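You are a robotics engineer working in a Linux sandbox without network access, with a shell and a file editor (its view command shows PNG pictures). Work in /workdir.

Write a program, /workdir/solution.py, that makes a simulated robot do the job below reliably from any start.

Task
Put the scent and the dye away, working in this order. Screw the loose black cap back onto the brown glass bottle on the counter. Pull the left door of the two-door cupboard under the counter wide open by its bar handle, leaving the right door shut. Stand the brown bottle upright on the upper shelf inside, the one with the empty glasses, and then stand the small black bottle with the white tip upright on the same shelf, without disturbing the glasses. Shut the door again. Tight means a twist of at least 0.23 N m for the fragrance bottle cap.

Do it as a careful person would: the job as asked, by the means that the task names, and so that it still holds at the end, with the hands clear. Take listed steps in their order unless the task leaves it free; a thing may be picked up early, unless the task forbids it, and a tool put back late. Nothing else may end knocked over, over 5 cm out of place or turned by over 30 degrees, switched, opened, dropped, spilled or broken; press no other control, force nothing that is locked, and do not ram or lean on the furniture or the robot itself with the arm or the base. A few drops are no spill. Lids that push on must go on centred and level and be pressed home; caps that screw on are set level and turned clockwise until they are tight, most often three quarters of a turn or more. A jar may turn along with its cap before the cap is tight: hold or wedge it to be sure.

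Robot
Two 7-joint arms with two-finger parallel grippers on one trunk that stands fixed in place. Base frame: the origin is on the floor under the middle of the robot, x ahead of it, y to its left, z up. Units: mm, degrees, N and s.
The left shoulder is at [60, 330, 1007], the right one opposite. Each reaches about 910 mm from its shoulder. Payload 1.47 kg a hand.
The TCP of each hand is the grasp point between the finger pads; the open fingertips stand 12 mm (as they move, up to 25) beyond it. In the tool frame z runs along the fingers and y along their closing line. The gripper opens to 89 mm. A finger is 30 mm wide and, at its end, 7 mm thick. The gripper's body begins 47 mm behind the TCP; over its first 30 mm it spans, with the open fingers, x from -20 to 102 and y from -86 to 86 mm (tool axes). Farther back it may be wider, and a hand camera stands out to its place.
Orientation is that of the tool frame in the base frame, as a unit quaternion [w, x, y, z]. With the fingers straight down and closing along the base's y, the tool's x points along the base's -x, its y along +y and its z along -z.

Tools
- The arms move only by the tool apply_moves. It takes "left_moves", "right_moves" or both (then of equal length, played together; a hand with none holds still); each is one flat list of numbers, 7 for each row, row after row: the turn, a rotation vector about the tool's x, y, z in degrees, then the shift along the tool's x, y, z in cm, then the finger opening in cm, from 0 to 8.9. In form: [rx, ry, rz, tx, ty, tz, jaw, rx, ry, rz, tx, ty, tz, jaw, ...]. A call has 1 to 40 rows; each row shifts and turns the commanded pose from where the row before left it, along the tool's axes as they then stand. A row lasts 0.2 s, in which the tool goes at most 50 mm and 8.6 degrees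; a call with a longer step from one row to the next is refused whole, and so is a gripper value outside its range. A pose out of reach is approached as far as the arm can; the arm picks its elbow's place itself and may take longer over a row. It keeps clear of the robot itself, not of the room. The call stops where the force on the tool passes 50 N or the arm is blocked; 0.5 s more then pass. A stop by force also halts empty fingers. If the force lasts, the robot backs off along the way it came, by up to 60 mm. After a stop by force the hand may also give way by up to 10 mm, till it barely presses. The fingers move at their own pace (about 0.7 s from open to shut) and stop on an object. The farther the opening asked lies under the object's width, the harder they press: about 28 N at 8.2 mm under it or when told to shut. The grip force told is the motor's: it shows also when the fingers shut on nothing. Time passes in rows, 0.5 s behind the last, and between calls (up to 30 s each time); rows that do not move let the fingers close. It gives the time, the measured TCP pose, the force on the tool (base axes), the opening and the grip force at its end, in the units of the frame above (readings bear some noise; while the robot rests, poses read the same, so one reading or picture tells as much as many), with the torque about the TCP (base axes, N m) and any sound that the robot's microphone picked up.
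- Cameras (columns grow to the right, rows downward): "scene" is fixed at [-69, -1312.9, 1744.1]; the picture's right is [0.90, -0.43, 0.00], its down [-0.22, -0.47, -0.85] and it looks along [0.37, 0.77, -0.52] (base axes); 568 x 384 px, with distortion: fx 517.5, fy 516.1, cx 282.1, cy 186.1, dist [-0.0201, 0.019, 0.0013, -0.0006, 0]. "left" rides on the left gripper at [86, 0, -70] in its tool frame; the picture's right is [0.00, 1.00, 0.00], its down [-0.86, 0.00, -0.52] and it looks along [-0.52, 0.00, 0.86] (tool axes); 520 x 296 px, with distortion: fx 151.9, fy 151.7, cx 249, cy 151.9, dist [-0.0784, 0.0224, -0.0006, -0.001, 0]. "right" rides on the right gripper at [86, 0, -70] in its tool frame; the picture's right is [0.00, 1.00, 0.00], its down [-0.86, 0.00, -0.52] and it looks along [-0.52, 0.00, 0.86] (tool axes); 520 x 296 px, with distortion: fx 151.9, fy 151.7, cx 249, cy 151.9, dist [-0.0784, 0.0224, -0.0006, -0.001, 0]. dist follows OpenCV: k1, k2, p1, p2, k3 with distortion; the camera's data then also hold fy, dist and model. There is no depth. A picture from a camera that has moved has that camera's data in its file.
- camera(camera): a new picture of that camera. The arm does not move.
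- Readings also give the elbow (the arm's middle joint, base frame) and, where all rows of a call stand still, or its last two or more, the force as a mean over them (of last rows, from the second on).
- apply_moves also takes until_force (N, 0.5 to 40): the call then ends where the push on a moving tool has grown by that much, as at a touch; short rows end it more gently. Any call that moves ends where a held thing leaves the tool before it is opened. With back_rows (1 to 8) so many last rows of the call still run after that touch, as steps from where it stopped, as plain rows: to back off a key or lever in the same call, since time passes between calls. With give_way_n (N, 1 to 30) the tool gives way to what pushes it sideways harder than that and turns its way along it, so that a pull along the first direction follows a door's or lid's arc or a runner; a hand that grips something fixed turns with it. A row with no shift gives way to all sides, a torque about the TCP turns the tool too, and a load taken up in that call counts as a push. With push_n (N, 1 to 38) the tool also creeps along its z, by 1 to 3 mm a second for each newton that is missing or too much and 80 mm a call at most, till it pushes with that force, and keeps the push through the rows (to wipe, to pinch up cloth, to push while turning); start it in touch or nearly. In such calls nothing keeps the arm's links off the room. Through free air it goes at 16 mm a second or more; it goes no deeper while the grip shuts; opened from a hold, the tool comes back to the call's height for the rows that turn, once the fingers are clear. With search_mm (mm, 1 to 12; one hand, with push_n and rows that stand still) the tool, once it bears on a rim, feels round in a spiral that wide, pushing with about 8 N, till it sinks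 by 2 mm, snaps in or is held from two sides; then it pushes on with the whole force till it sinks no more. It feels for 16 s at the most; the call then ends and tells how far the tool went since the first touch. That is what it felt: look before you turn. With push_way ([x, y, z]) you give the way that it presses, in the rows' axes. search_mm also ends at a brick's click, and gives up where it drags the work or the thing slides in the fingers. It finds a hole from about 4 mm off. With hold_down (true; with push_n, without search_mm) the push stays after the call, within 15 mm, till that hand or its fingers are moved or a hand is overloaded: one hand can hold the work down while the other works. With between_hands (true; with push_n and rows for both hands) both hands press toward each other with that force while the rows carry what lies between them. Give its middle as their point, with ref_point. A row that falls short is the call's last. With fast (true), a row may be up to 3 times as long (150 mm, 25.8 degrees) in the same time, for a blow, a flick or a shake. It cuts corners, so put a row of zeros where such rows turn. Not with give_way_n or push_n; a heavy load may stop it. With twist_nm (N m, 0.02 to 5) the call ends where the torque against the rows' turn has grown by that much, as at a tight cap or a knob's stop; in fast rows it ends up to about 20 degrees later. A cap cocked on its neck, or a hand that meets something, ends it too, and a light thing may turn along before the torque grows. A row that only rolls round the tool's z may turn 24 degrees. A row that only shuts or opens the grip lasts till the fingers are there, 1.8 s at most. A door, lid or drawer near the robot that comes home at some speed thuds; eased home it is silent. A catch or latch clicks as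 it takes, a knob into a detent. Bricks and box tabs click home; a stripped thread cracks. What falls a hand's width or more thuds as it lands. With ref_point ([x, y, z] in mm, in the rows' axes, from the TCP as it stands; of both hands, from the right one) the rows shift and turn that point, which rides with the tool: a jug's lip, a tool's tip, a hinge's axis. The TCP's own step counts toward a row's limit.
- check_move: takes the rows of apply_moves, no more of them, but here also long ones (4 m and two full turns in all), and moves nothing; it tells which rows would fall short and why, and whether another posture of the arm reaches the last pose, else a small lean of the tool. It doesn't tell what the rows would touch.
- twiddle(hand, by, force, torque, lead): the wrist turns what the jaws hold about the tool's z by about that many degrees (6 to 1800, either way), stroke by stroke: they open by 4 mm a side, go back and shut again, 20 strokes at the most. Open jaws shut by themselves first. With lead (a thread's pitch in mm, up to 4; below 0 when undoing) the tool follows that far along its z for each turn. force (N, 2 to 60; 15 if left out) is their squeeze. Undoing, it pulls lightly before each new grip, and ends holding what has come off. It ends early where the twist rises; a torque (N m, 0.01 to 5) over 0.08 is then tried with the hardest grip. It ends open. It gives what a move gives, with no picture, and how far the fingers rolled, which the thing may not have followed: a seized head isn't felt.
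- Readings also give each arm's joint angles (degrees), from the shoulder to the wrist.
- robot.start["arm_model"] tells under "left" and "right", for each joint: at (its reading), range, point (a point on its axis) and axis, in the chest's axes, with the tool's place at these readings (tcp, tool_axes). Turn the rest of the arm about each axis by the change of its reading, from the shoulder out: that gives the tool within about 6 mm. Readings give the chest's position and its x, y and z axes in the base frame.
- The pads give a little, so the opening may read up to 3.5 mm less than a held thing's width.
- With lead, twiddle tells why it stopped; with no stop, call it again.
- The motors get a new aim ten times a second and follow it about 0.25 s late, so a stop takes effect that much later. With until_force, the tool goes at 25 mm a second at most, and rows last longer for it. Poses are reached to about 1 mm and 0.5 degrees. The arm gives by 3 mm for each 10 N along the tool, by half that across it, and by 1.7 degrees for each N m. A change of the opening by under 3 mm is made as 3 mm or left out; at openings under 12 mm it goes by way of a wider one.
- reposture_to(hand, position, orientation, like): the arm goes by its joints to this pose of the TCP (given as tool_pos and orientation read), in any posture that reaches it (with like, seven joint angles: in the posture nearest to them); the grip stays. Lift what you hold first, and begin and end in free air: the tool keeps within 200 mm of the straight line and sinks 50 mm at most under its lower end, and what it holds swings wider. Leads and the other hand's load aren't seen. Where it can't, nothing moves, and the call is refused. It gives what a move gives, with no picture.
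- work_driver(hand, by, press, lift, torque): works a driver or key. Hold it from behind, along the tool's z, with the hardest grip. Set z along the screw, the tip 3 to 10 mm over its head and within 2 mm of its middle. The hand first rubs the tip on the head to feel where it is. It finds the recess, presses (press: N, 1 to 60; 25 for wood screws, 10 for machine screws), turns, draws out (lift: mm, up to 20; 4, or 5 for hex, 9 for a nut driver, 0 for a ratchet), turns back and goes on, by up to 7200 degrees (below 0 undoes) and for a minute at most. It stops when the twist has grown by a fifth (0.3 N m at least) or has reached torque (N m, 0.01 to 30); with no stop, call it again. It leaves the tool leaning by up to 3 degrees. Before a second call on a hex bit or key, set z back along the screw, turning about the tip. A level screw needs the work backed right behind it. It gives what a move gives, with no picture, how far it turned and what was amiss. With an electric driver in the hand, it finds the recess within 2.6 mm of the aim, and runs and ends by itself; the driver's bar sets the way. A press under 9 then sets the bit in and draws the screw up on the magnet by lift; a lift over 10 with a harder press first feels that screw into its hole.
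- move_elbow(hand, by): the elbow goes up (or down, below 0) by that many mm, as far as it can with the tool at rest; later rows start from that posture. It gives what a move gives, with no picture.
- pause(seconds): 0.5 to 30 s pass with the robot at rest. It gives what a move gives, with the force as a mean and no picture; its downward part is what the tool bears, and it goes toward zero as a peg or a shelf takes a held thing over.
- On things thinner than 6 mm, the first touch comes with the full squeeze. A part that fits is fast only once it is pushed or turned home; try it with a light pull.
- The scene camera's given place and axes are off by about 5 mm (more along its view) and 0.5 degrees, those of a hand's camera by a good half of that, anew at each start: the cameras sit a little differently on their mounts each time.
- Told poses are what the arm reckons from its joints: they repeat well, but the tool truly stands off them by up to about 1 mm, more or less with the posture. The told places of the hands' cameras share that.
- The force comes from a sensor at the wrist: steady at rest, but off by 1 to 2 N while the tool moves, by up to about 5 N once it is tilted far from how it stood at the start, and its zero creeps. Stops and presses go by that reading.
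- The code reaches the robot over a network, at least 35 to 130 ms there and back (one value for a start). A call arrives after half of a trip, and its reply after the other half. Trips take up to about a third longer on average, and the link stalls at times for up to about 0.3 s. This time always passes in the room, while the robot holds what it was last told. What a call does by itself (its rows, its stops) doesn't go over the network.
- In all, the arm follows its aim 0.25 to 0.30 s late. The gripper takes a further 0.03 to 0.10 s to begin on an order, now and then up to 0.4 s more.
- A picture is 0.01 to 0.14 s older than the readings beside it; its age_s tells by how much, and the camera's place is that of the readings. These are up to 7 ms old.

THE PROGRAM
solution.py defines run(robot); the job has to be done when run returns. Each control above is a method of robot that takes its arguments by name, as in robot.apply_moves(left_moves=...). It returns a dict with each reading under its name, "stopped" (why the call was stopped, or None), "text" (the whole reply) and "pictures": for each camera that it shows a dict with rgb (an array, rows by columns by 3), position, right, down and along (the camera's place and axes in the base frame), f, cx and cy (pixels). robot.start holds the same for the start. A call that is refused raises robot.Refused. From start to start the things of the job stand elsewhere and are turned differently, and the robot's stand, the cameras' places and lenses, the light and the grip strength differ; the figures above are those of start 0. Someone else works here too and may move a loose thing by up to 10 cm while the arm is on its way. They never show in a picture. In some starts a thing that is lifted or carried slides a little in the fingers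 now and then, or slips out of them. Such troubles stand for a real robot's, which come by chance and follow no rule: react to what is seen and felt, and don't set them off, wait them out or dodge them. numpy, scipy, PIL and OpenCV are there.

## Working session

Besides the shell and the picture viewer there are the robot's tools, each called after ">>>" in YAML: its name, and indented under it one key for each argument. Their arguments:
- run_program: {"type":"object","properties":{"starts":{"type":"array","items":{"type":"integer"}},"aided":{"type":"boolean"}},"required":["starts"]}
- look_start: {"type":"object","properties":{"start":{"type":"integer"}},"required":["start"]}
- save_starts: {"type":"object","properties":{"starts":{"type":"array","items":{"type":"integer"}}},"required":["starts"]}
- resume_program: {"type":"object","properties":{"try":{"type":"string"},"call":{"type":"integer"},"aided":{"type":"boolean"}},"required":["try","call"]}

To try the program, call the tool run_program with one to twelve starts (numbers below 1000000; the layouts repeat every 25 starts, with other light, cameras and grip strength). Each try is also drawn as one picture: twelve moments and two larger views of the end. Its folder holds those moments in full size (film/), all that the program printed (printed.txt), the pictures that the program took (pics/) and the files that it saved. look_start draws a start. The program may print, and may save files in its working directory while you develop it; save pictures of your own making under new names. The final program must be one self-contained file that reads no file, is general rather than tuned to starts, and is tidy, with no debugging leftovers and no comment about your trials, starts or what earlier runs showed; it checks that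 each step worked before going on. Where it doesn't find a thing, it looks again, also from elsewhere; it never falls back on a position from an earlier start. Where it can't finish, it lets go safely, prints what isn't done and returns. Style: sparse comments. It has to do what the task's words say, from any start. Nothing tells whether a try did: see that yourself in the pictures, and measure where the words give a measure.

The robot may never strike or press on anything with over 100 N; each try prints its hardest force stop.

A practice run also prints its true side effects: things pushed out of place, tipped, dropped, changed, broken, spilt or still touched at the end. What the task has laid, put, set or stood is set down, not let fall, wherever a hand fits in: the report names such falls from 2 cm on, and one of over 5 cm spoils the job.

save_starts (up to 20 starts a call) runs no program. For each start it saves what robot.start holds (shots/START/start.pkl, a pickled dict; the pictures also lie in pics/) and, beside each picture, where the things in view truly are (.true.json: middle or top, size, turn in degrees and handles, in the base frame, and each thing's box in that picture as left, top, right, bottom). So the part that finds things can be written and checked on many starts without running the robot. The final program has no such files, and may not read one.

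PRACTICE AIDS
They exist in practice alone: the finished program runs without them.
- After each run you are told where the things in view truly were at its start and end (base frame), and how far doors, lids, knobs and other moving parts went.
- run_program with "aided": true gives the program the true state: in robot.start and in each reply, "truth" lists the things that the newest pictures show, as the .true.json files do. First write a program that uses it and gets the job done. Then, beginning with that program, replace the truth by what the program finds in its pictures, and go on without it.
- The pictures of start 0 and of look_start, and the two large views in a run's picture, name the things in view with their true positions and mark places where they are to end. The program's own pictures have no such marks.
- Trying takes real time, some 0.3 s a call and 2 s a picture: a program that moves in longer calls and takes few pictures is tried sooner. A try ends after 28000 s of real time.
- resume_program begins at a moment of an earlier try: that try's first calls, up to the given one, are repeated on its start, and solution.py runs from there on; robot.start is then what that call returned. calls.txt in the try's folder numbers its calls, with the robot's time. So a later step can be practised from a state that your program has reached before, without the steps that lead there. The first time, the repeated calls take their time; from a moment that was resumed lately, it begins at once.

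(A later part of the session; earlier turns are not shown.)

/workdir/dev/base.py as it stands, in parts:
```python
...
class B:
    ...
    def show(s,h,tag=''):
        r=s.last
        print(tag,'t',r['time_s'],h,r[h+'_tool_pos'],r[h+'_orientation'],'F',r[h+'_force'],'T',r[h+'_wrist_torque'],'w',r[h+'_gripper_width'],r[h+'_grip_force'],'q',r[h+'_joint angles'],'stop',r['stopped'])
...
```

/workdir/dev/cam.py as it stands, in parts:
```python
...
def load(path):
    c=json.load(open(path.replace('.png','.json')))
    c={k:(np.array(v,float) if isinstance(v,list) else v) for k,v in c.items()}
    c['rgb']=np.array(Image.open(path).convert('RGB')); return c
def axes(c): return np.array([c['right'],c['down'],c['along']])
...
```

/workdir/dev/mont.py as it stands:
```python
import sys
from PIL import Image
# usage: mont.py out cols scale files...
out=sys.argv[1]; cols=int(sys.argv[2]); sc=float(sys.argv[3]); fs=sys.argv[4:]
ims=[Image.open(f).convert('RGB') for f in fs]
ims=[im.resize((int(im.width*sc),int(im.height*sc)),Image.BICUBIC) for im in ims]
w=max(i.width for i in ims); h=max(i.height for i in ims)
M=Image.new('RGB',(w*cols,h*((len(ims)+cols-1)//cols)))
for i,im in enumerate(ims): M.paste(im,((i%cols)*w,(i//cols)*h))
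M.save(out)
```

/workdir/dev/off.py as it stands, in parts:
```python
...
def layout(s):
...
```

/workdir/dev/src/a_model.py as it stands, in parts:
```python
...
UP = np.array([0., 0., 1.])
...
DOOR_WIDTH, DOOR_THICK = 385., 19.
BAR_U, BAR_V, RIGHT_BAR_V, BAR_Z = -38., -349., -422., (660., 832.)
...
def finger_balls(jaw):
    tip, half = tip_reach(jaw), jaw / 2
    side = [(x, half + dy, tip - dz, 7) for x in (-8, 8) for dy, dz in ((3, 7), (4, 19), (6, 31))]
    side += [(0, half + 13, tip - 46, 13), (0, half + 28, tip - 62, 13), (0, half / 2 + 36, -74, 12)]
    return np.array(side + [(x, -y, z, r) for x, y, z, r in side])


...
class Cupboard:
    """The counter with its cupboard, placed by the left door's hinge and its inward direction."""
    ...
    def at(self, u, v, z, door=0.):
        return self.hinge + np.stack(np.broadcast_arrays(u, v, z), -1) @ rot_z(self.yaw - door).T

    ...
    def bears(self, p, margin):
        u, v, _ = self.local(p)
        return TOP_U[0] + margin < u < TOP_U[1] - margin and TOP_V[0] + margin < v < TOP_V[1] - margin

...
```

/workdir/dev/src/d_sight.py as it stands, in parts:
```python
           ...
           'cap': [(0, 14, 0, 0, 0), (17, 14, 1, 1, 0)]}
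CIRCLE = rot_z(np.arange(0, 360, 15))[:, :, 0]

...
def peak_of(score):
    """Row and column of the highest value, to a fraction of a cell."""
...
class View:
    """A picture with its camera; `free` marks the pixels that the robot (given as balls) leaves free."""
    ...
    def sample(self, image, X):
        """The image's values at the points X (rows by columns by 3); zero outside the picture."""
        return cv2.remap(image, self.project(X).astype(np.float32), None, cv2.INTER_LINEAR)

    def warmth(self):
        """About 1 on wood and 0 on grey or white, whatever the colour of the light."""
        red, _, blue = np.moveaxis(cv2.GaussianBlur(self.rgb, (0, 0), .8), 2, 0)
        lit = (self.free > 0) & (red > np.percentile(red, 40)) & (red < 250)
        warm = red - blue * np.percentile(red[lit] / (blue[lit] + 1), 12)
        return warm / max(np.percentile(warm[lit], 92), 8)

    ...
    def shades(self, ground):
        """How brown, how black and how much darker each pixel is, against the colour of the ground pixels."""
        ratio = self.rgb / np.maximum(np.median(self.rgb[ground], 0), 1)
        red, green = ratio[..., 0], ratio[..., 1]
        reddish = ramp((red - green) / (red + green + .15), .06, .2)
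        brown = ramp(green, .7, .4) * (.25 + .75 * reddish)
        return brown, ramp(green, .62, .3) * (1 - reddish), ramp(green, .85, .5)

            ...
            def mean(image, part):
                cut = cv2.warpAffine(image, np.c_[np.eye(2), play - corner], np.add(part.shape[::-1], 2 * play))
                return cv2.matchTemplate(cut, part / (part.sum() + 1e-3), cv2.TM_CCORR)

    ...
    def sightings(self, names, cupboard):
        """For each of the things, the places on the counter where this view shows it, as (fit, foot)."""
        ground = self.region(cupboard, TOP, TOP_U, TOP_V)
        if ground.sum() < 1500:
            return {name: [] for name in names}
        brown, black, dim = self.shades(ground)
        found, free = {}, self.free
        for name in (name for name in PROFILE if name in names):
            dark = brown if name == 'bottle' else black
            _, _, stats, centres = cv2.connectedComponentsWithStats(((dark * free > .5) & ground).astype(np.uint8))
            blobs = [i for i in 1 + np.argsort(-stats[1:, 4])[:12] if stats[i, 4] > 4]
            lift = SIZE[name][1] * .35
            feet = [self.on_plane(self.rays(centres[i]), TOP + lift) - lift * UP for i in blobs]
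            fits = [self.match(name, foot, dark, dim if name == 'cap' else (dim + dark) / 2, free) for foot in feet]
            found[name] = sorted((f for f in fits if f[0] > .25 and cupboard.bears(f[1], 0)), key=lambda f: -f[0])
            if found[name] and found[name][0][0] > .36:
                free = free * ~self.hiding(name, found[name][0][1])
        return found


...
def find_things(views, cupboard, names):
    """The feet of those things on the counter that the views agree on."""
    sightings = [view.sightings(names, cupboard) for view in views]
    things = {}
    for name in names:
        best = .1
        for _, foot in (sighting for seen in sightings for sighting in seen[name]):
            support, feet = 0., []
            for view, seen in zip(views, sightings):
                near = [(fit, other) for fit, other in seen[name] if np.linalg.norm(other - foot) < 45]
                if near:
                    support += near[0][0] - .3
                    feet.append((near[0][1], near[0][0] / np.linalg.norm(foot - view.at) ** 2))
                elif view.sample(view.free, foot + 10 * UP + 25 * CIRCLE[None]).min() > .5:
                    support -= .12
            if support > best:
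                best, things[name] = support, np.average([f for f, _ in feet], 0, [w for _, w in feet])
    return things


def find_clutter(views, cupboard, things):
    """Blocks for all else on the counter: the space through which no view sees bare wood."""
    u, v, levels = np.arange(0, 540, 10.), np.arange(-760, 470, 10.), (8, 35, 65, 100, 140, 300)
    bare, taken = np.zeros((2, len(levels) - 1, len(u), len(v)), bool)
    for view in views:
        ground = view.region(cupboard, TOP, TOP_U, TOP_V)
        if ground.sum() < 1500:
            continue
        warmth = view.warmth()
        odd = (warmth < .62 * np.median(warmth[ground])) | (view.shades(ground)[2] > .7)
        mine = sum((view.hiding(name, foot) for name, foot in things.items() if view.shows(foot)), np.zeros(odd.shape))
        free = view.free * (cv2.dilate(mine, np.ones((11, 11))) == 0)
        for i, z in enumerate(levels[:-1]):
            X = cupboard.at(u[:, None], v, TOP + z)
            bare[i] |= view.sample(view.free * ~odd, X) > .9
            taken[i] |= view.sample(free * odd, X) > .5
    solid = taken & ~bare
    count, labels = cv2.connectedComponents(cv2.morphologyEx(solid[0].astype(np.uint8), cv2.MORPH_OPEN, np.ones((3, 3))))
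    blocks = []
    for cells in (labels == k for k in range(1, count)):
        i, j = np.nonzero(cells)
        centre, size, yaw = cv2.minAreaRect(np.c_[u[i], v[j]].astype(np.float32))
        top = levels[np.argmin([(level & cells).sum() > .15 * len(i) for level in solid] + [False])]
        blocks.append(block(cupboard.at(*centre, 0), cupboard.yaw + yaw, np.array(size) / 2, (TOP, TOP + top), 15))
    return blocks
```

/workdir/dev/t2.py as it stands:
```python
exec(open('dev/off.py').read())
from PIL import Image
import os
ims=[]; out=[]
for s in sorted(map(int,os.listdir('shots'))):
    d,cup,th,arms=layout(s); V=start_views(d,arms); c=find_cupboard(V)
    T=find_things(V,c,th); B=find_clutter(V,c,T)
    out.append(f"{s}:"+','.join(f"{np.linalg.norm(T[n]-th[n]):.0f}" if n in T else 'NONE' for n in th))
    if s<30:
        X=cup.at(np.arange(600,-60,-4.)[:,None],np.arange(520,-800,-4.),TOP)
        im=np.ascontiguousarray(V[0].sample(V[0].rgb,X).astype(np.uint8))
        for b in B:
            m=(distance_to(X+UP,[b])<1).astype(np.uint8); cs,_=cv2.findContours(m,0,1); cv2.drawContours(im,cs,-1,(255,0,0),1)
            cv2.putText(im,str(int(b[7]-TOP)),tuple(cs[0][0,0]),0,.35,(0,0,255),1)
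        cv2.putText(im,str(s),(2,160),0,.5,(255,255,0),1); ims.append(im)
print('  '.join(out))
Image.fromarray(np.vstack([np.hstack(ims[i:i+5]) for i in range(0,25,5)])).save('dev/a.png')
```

View /workdir/dev/a.png

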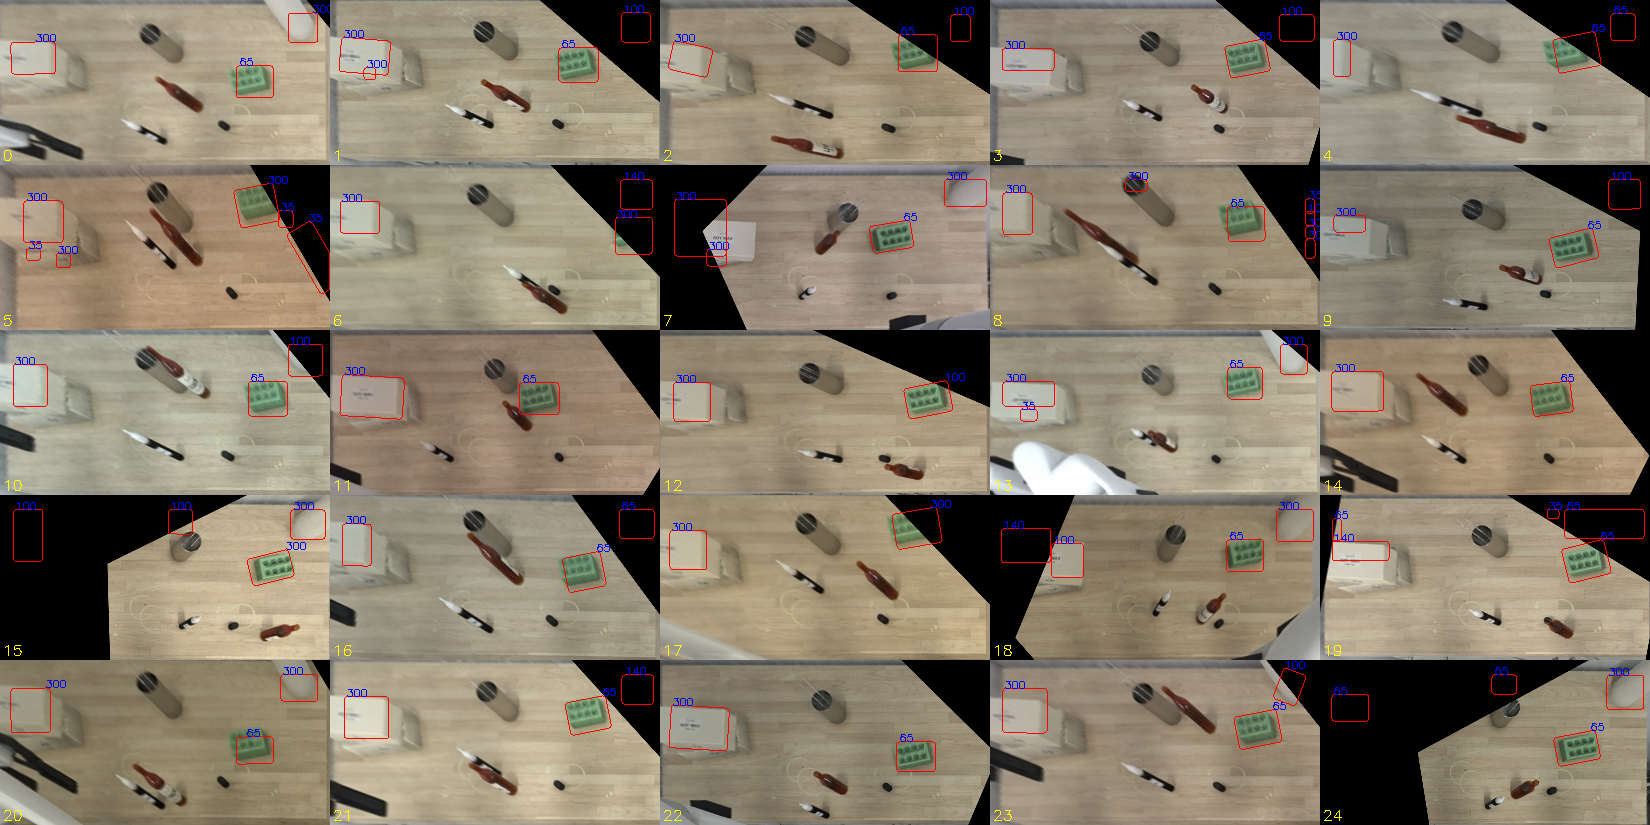

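```bash
cd /workdir; python3 - <<'E'
p='/workdir/dev/src/d_sight.py'; s=open(p).read()
s=s.replace("""        warmth = view.warmth()
        odd = (warmth < .62 * np.median(warmth[ground])) | (view.shades(ground)[2] > .7)
""","""        light = cv2.GaussianBlur(view.rgb[..., 0], (0, 0), .8) + 1
        tint = view.warmth() / light
        around = cv2.medianBlur(np.where(ground, light - 1, np.median(light[ground])).astype(np.uint8), 61)
        odd = (tint < .72 * np.median(tint[ground])) | (light < .8 * around)
""")
s=s.replace("support += near[0][0] - .3","support += near[0][0] - CHANCE_FIT[name]").replace("best = .1\n","best = .08\n")
s=s.replace("CIRCLE =","CHANCE_FIT = {'bottle': .15, 'dye': .22, 'cap': .38}\nCIRCLE =",1)
s=s.replace("if f[0] > .25 and","if f[0] > CHANCE_FIT[name] and").replace("found[name][0][0] > .36","found[name][0][0] > CHANCE_FIT[name] + .14")
s=s.replace("""            found[name] = sorted((f for f in fits if f[0] > CHANCE_FIT[name] and cupboard.bears(f[1], 0)), key=lambda f: -f[0])""","""            fits = [(fit, foot) for fit, foot in fits if fit > CHANCE_FIT[name] and cupboard.bears(foot, 0)]
            found[name] = sorted(fits, key=lambda f: -f[0])""")
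s=s.replace("(8, 35, 65, 100, 140, 300)","(8, 35, 65, 100, 160)")
open(p,'w').write(s)
E
python3 dev/t2.py
```

```text
0:3,6,1  1:12,9,4  2:11,7,4  3:4,6,4  4:9,4,4  5:9,7,10  6:3,6,13  7:4,2,4  8:3,1,3  9:12,1,5  10:7,6,4  11:2,2,5  12:4,4,8  13:15,6,6  14:8,3,2  15:3,3,10  16:5,8,5  17:15,13,9  18:2,4,8  19:1,3,2  20:21,4,5  21:7,7,4  22:2,4,6  23:6,5,1  24:3,2,6  30:8,7,5  31:1,1,6  33:9,6,3  35:4,4,4  38:3,7,2  42:8,3,1  44:8,10,11  46:6,4,13  55:4,9,2  56:3,6,7  63:3,7,1  67:6,6,7  69:7,6,9  71:22,7,10  80:5,5,2  88:2,2,5  92:2,3,4  96:5,5,5  105:6,6,11  117:11,9,7
```

View /workdir/dev/a.png

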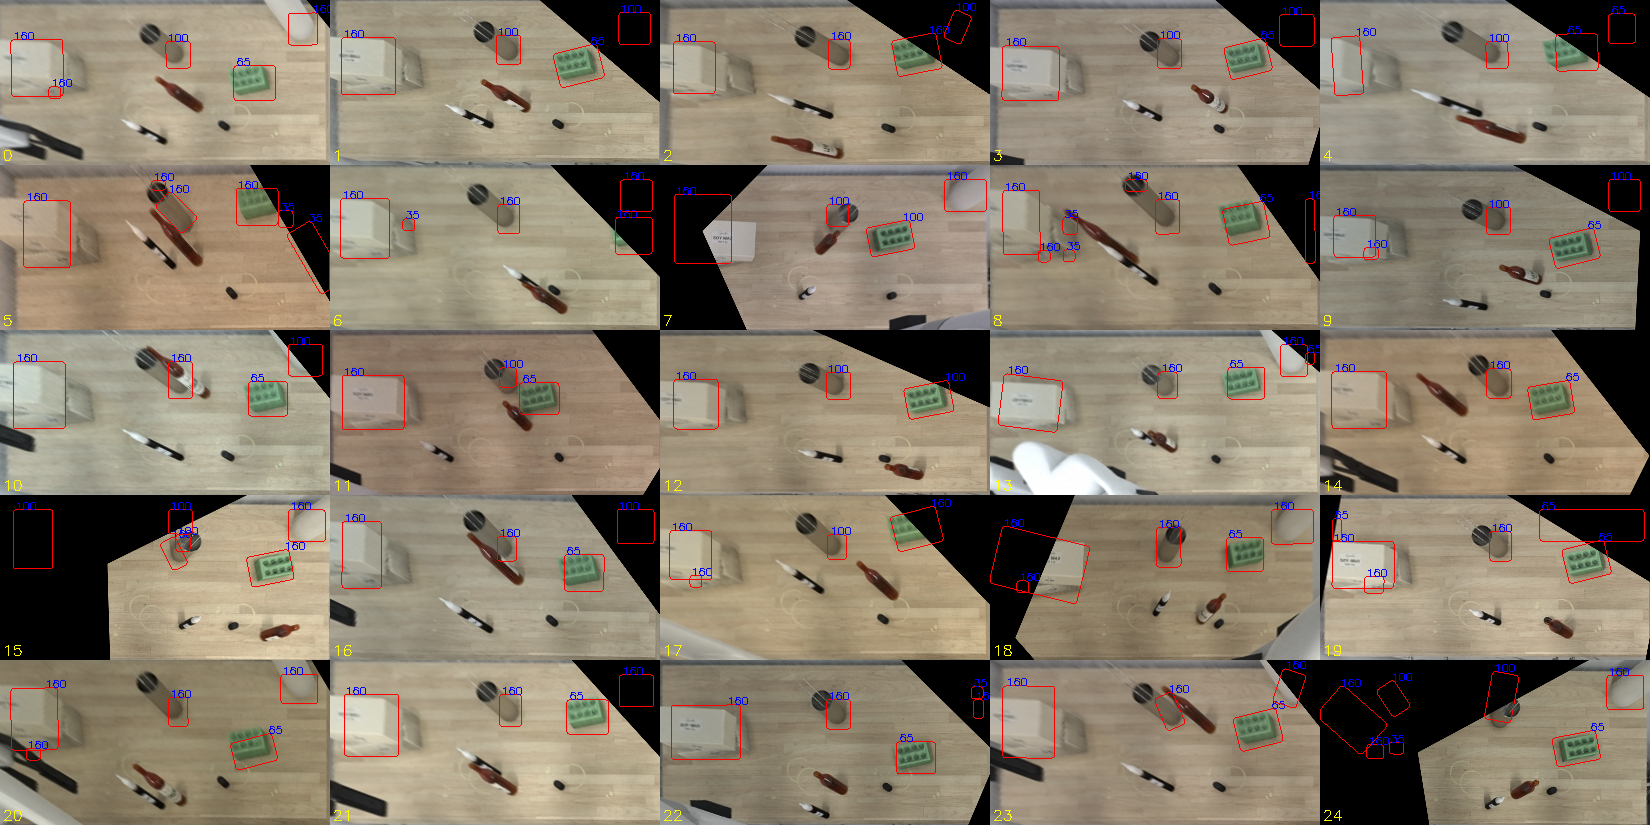

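```bash
cd /workdir; ls runs/003_start0/pics runs/004_start0/pics | grep png | tr '\n' ' '; python3 dev/mont.py dev/a.png 3 1.0 $(ls runs/003_start0/pics/*right.png | tail -n +2 | head -3) $(ls runs/004_start0/pics/*.png | grep -v 000_ | tail -6)
```

```text
000_left.png 000_right.png 000_scene.png 005_scene.png 008_right.png 009_scene.png 011_right.png 012_scene.png 013_left.png 015_right.png 016_scene.png 018_right.png 019_scene.png 021_right.png 022_scene.png 030_right.png 031_scene.png 032_left.png 036_right.png 037_scene.png 039_right.png 041_right.png 044_right.png 045_scene.png 047_right.png 048_scene.png 050_right.png 052_right.png 
```

View /workdir/dev/a.png

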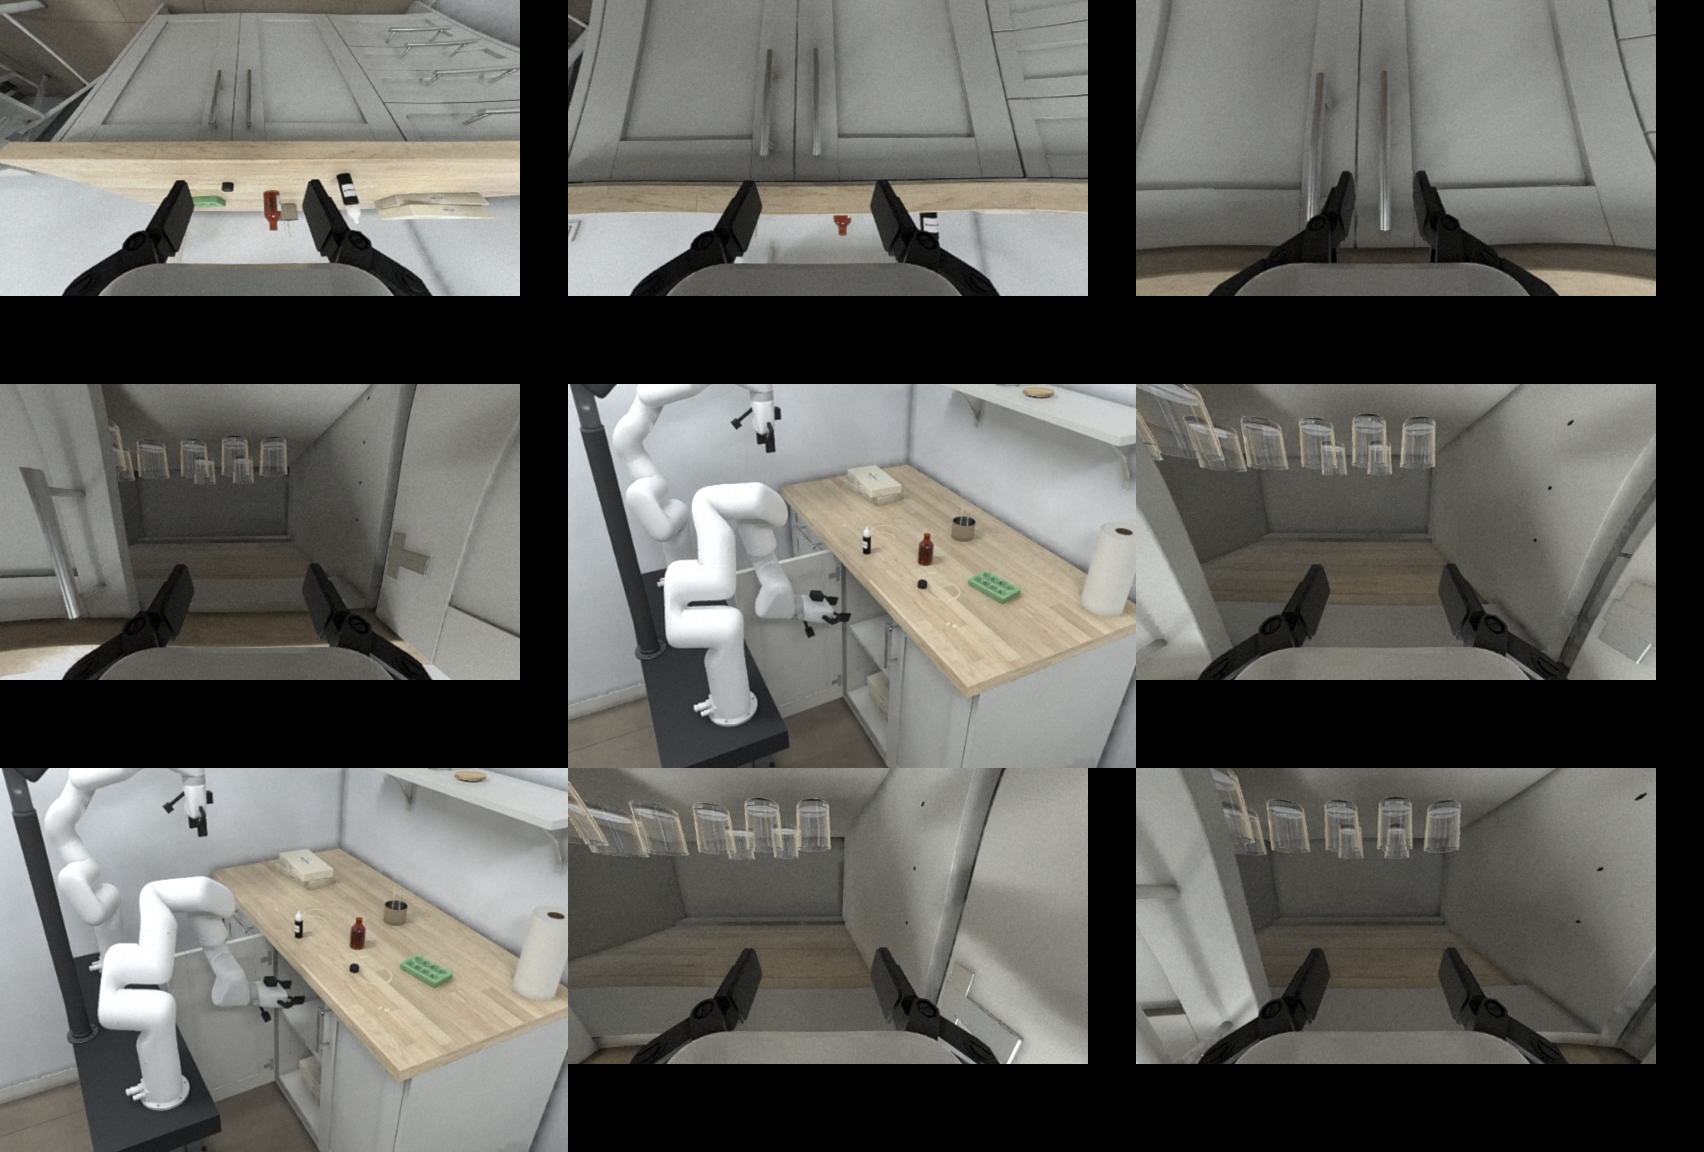

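```bash
cd /workdir; cat >> dev/src/d_sight.py <<'E'


def upright_lines(view, feet, z, offsets):
    """Brightness beside upright lines, by line, piece of height and offset across the view; and which pieces show."""
    to = feet[:, :2] - view.at[:2]
    across = np.c_[to[:, 1], -to[:, 0], np.zeros(len(to))] / np.linalg.norm(to, axis=1)[:, None]
    X = feet[:, None, None] + np.linspace(*z, 24)[:, None, None] * UP + np.array(offsets)[:, None] * across[:, None, None]
    X = X.reshape(len(feet), -1, 3)
    light, free = (view.sample(image, X).reshape(len(feet), 4, 6, -1) for image in (np.log(view.rgb.mean(2) + 10), view.free))
    return light.mean(2), free.min((2, 3)) > .9


def bar_fit(view, feet):
    """How clearly both sides of an upright bar handle show at each of the feet."""
    light, shown = upright_lines(view, feet, (BAR_Z[0] + 6, BAR_Z[1] - 6), (-7.6, -4.4, 4.4, 7.6))
    sides = (np.minimum(np.abs(light[..., 1::2] - light[..., ::2]), .4) * shown[..., None]).sum(1)
    return np.sqrt(sides.prod(1)) / np.maximum(shown.sum(1), 2)


def find_handles(view, cupboard):
    """The cupboard moved so that both bars and the gap between the shut doors lie as the view shows, or None."""
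    du, dv = np.meshgrid(np.arange(-16, 16.1, 1), np.arange(-80, 80.1, 1), indexing='ij')
    left, right, gap = (cupboard.at(u + du.ravel(), v + dv.ravel(), 0)
                        for u, v in ((BAR_U, BAR_V), (BAR_U, RIGHT_BAR_V), (0, -DOOR_WIDTH)))
    light, shown = upright_lines(view, gap, (560, 850), (-4, 0, 4))
    crack = (np.clip(light[..., ::2].min(2) - light[..., 1], 0, .3) * shown).sum(1) / np.maximum(shown.sum(1), 2)
    score = (bar_fit(view, left) + bar_fit(view, right) + crack).reshape(du.shape) - (du / 60) ** 2
    if score.max() < .25:
        return None
    i, j = peak_of(score)
    return Cupboard(*cupboard.at(du[0, 0] + i, dv[0, 0] + j, 0)[:2], cupboard.yaw)


def find_door(view, cupboard, about):
    """The left door's angle by its bar, or None."""
    angles = np.arange(max(about - 20, -1), min(about + 20, 95), .1)
    score = bar_fit(view, np.array([cupboard.at(BAR_U, BAR_V, 0, angle) for angle in angles]))
    return angles[np.argmax(score - ((angles - about) / 60) ** 2)] if score.max() > .08 else None
E
cat > dev/t3.py <<'E'
exec(open('dev/off.py').read())
sys.path.insert(0,'dev'); import cam
d,cup,th,arms=layout(0)
def hand_view(f,jaw=89):
    c=cam.load(f); A=cam.axes(c); C=np.array([[0,1,0],[-.86,0,-.52],[-.52,0,.86]]); R=A.T@C; p=c['position']-R@(86,0,-70)
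    b=np.vstack([finger_balls(jaw),[(0,y,-64,24) for y in range(-40,41,10)]])
    return View(c,np.c_[p+b[:,:3]@R.T,b[:,3]])
if __name__=='__main__':
  for f,jaw in (('003_start0/pics/008',89),('003_start0/pics/011',89),('003_start0/pics/015',45),('003_start0/pics/000',89)):
    v=hand_view(f'runs/{f}_right.png',jaw)
    for off in ((0,0),(6,-50),(-6,45)):
        c=find_handles(v,Cupboard(573+off[0],129+off[1],0)); print(f,v.at,None if c is None else c.hinge-cup.hinge)
    print(find_door(v,cup,5), bar_fit(v,cup.at(BAR_U,BAR_V+np.arange(-10,10),0))*100)
E
python3 dev/t3.py
```

```text
003_start0/pics/008 [ 309.3 -220.7 1017.2] [ 1.7 -2.2  0. ]
003_start0/pics/008 [ 309.3 -220.7 1017.2] [ 6.3 -2.8  0. ]
003_start0/pics/008 [ 309.3 -220.7 1017.2] [ 1.1 -2.1  0. ]
-1.0 [ 5.   5.3  5.4  3.8  2.6  8.8 14.3 18.8 19.5 15.7 10.3  7.   4.2  3.9  4.9  3.6  2.3  5.9  7.9  8.8]
003_start0/pics/011 [ 330.6 -219.9  858.2] [ 6.6 -3.4  0. ]
003_start0/pics/011 [ 330.6 -219.9  858.2] [ 6.9 -3.4  0. ]
003_start0/pics/011 [ 330.6 -219.9  858.2] [ 0.8 -2.3  0. ]
-1.0 [6.7 3.7 3.5 5.  6.  7.5 8.4 7.6 7.7 7.5 5.9 4.6 4.4 2.7 2.8 4.8 6.3 7.7 7.7 6.8]
003_start0/pics/015 [ 380.7 -220.1  778.6] [-0.1 -1.2  0. ]
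003_start0/pics/015 [ 380.7 -220.1  778.6] [10.4 -4.6  0. ]
003_start0/pics/015 [ 380.7 -220.1  778.6] [-0.1 -1.2  0. ]
-1.0 [ 6.3  5.3  5.   4.4  8.5 11.1 10.2  7.6  9.1 13.4 10.7  5.5  6.7  7.5  7.1  4.8  5.6  5.9  5.8  5.4]
003_start0/pics/000 [ 255.6 -189.7 1272.6] [-2.2 -0.1  0. ]
003_start0/pics/000 [ 255.6 -189.7 1272.6] [ 2.6 -1.1  0. ]
003_start0/pics/000 [ 255.6 -189.7 1272.6] [-2.7  0.1  0. ]
-0.20000000000000018 [ 2.3  2.3  2.2  1.8  1.5  2.8  6.6 11.  15.5 18.7 19.  17.  13.4  9.5  6.1  3.1  1.2  1.5  2.7  3.6]
```

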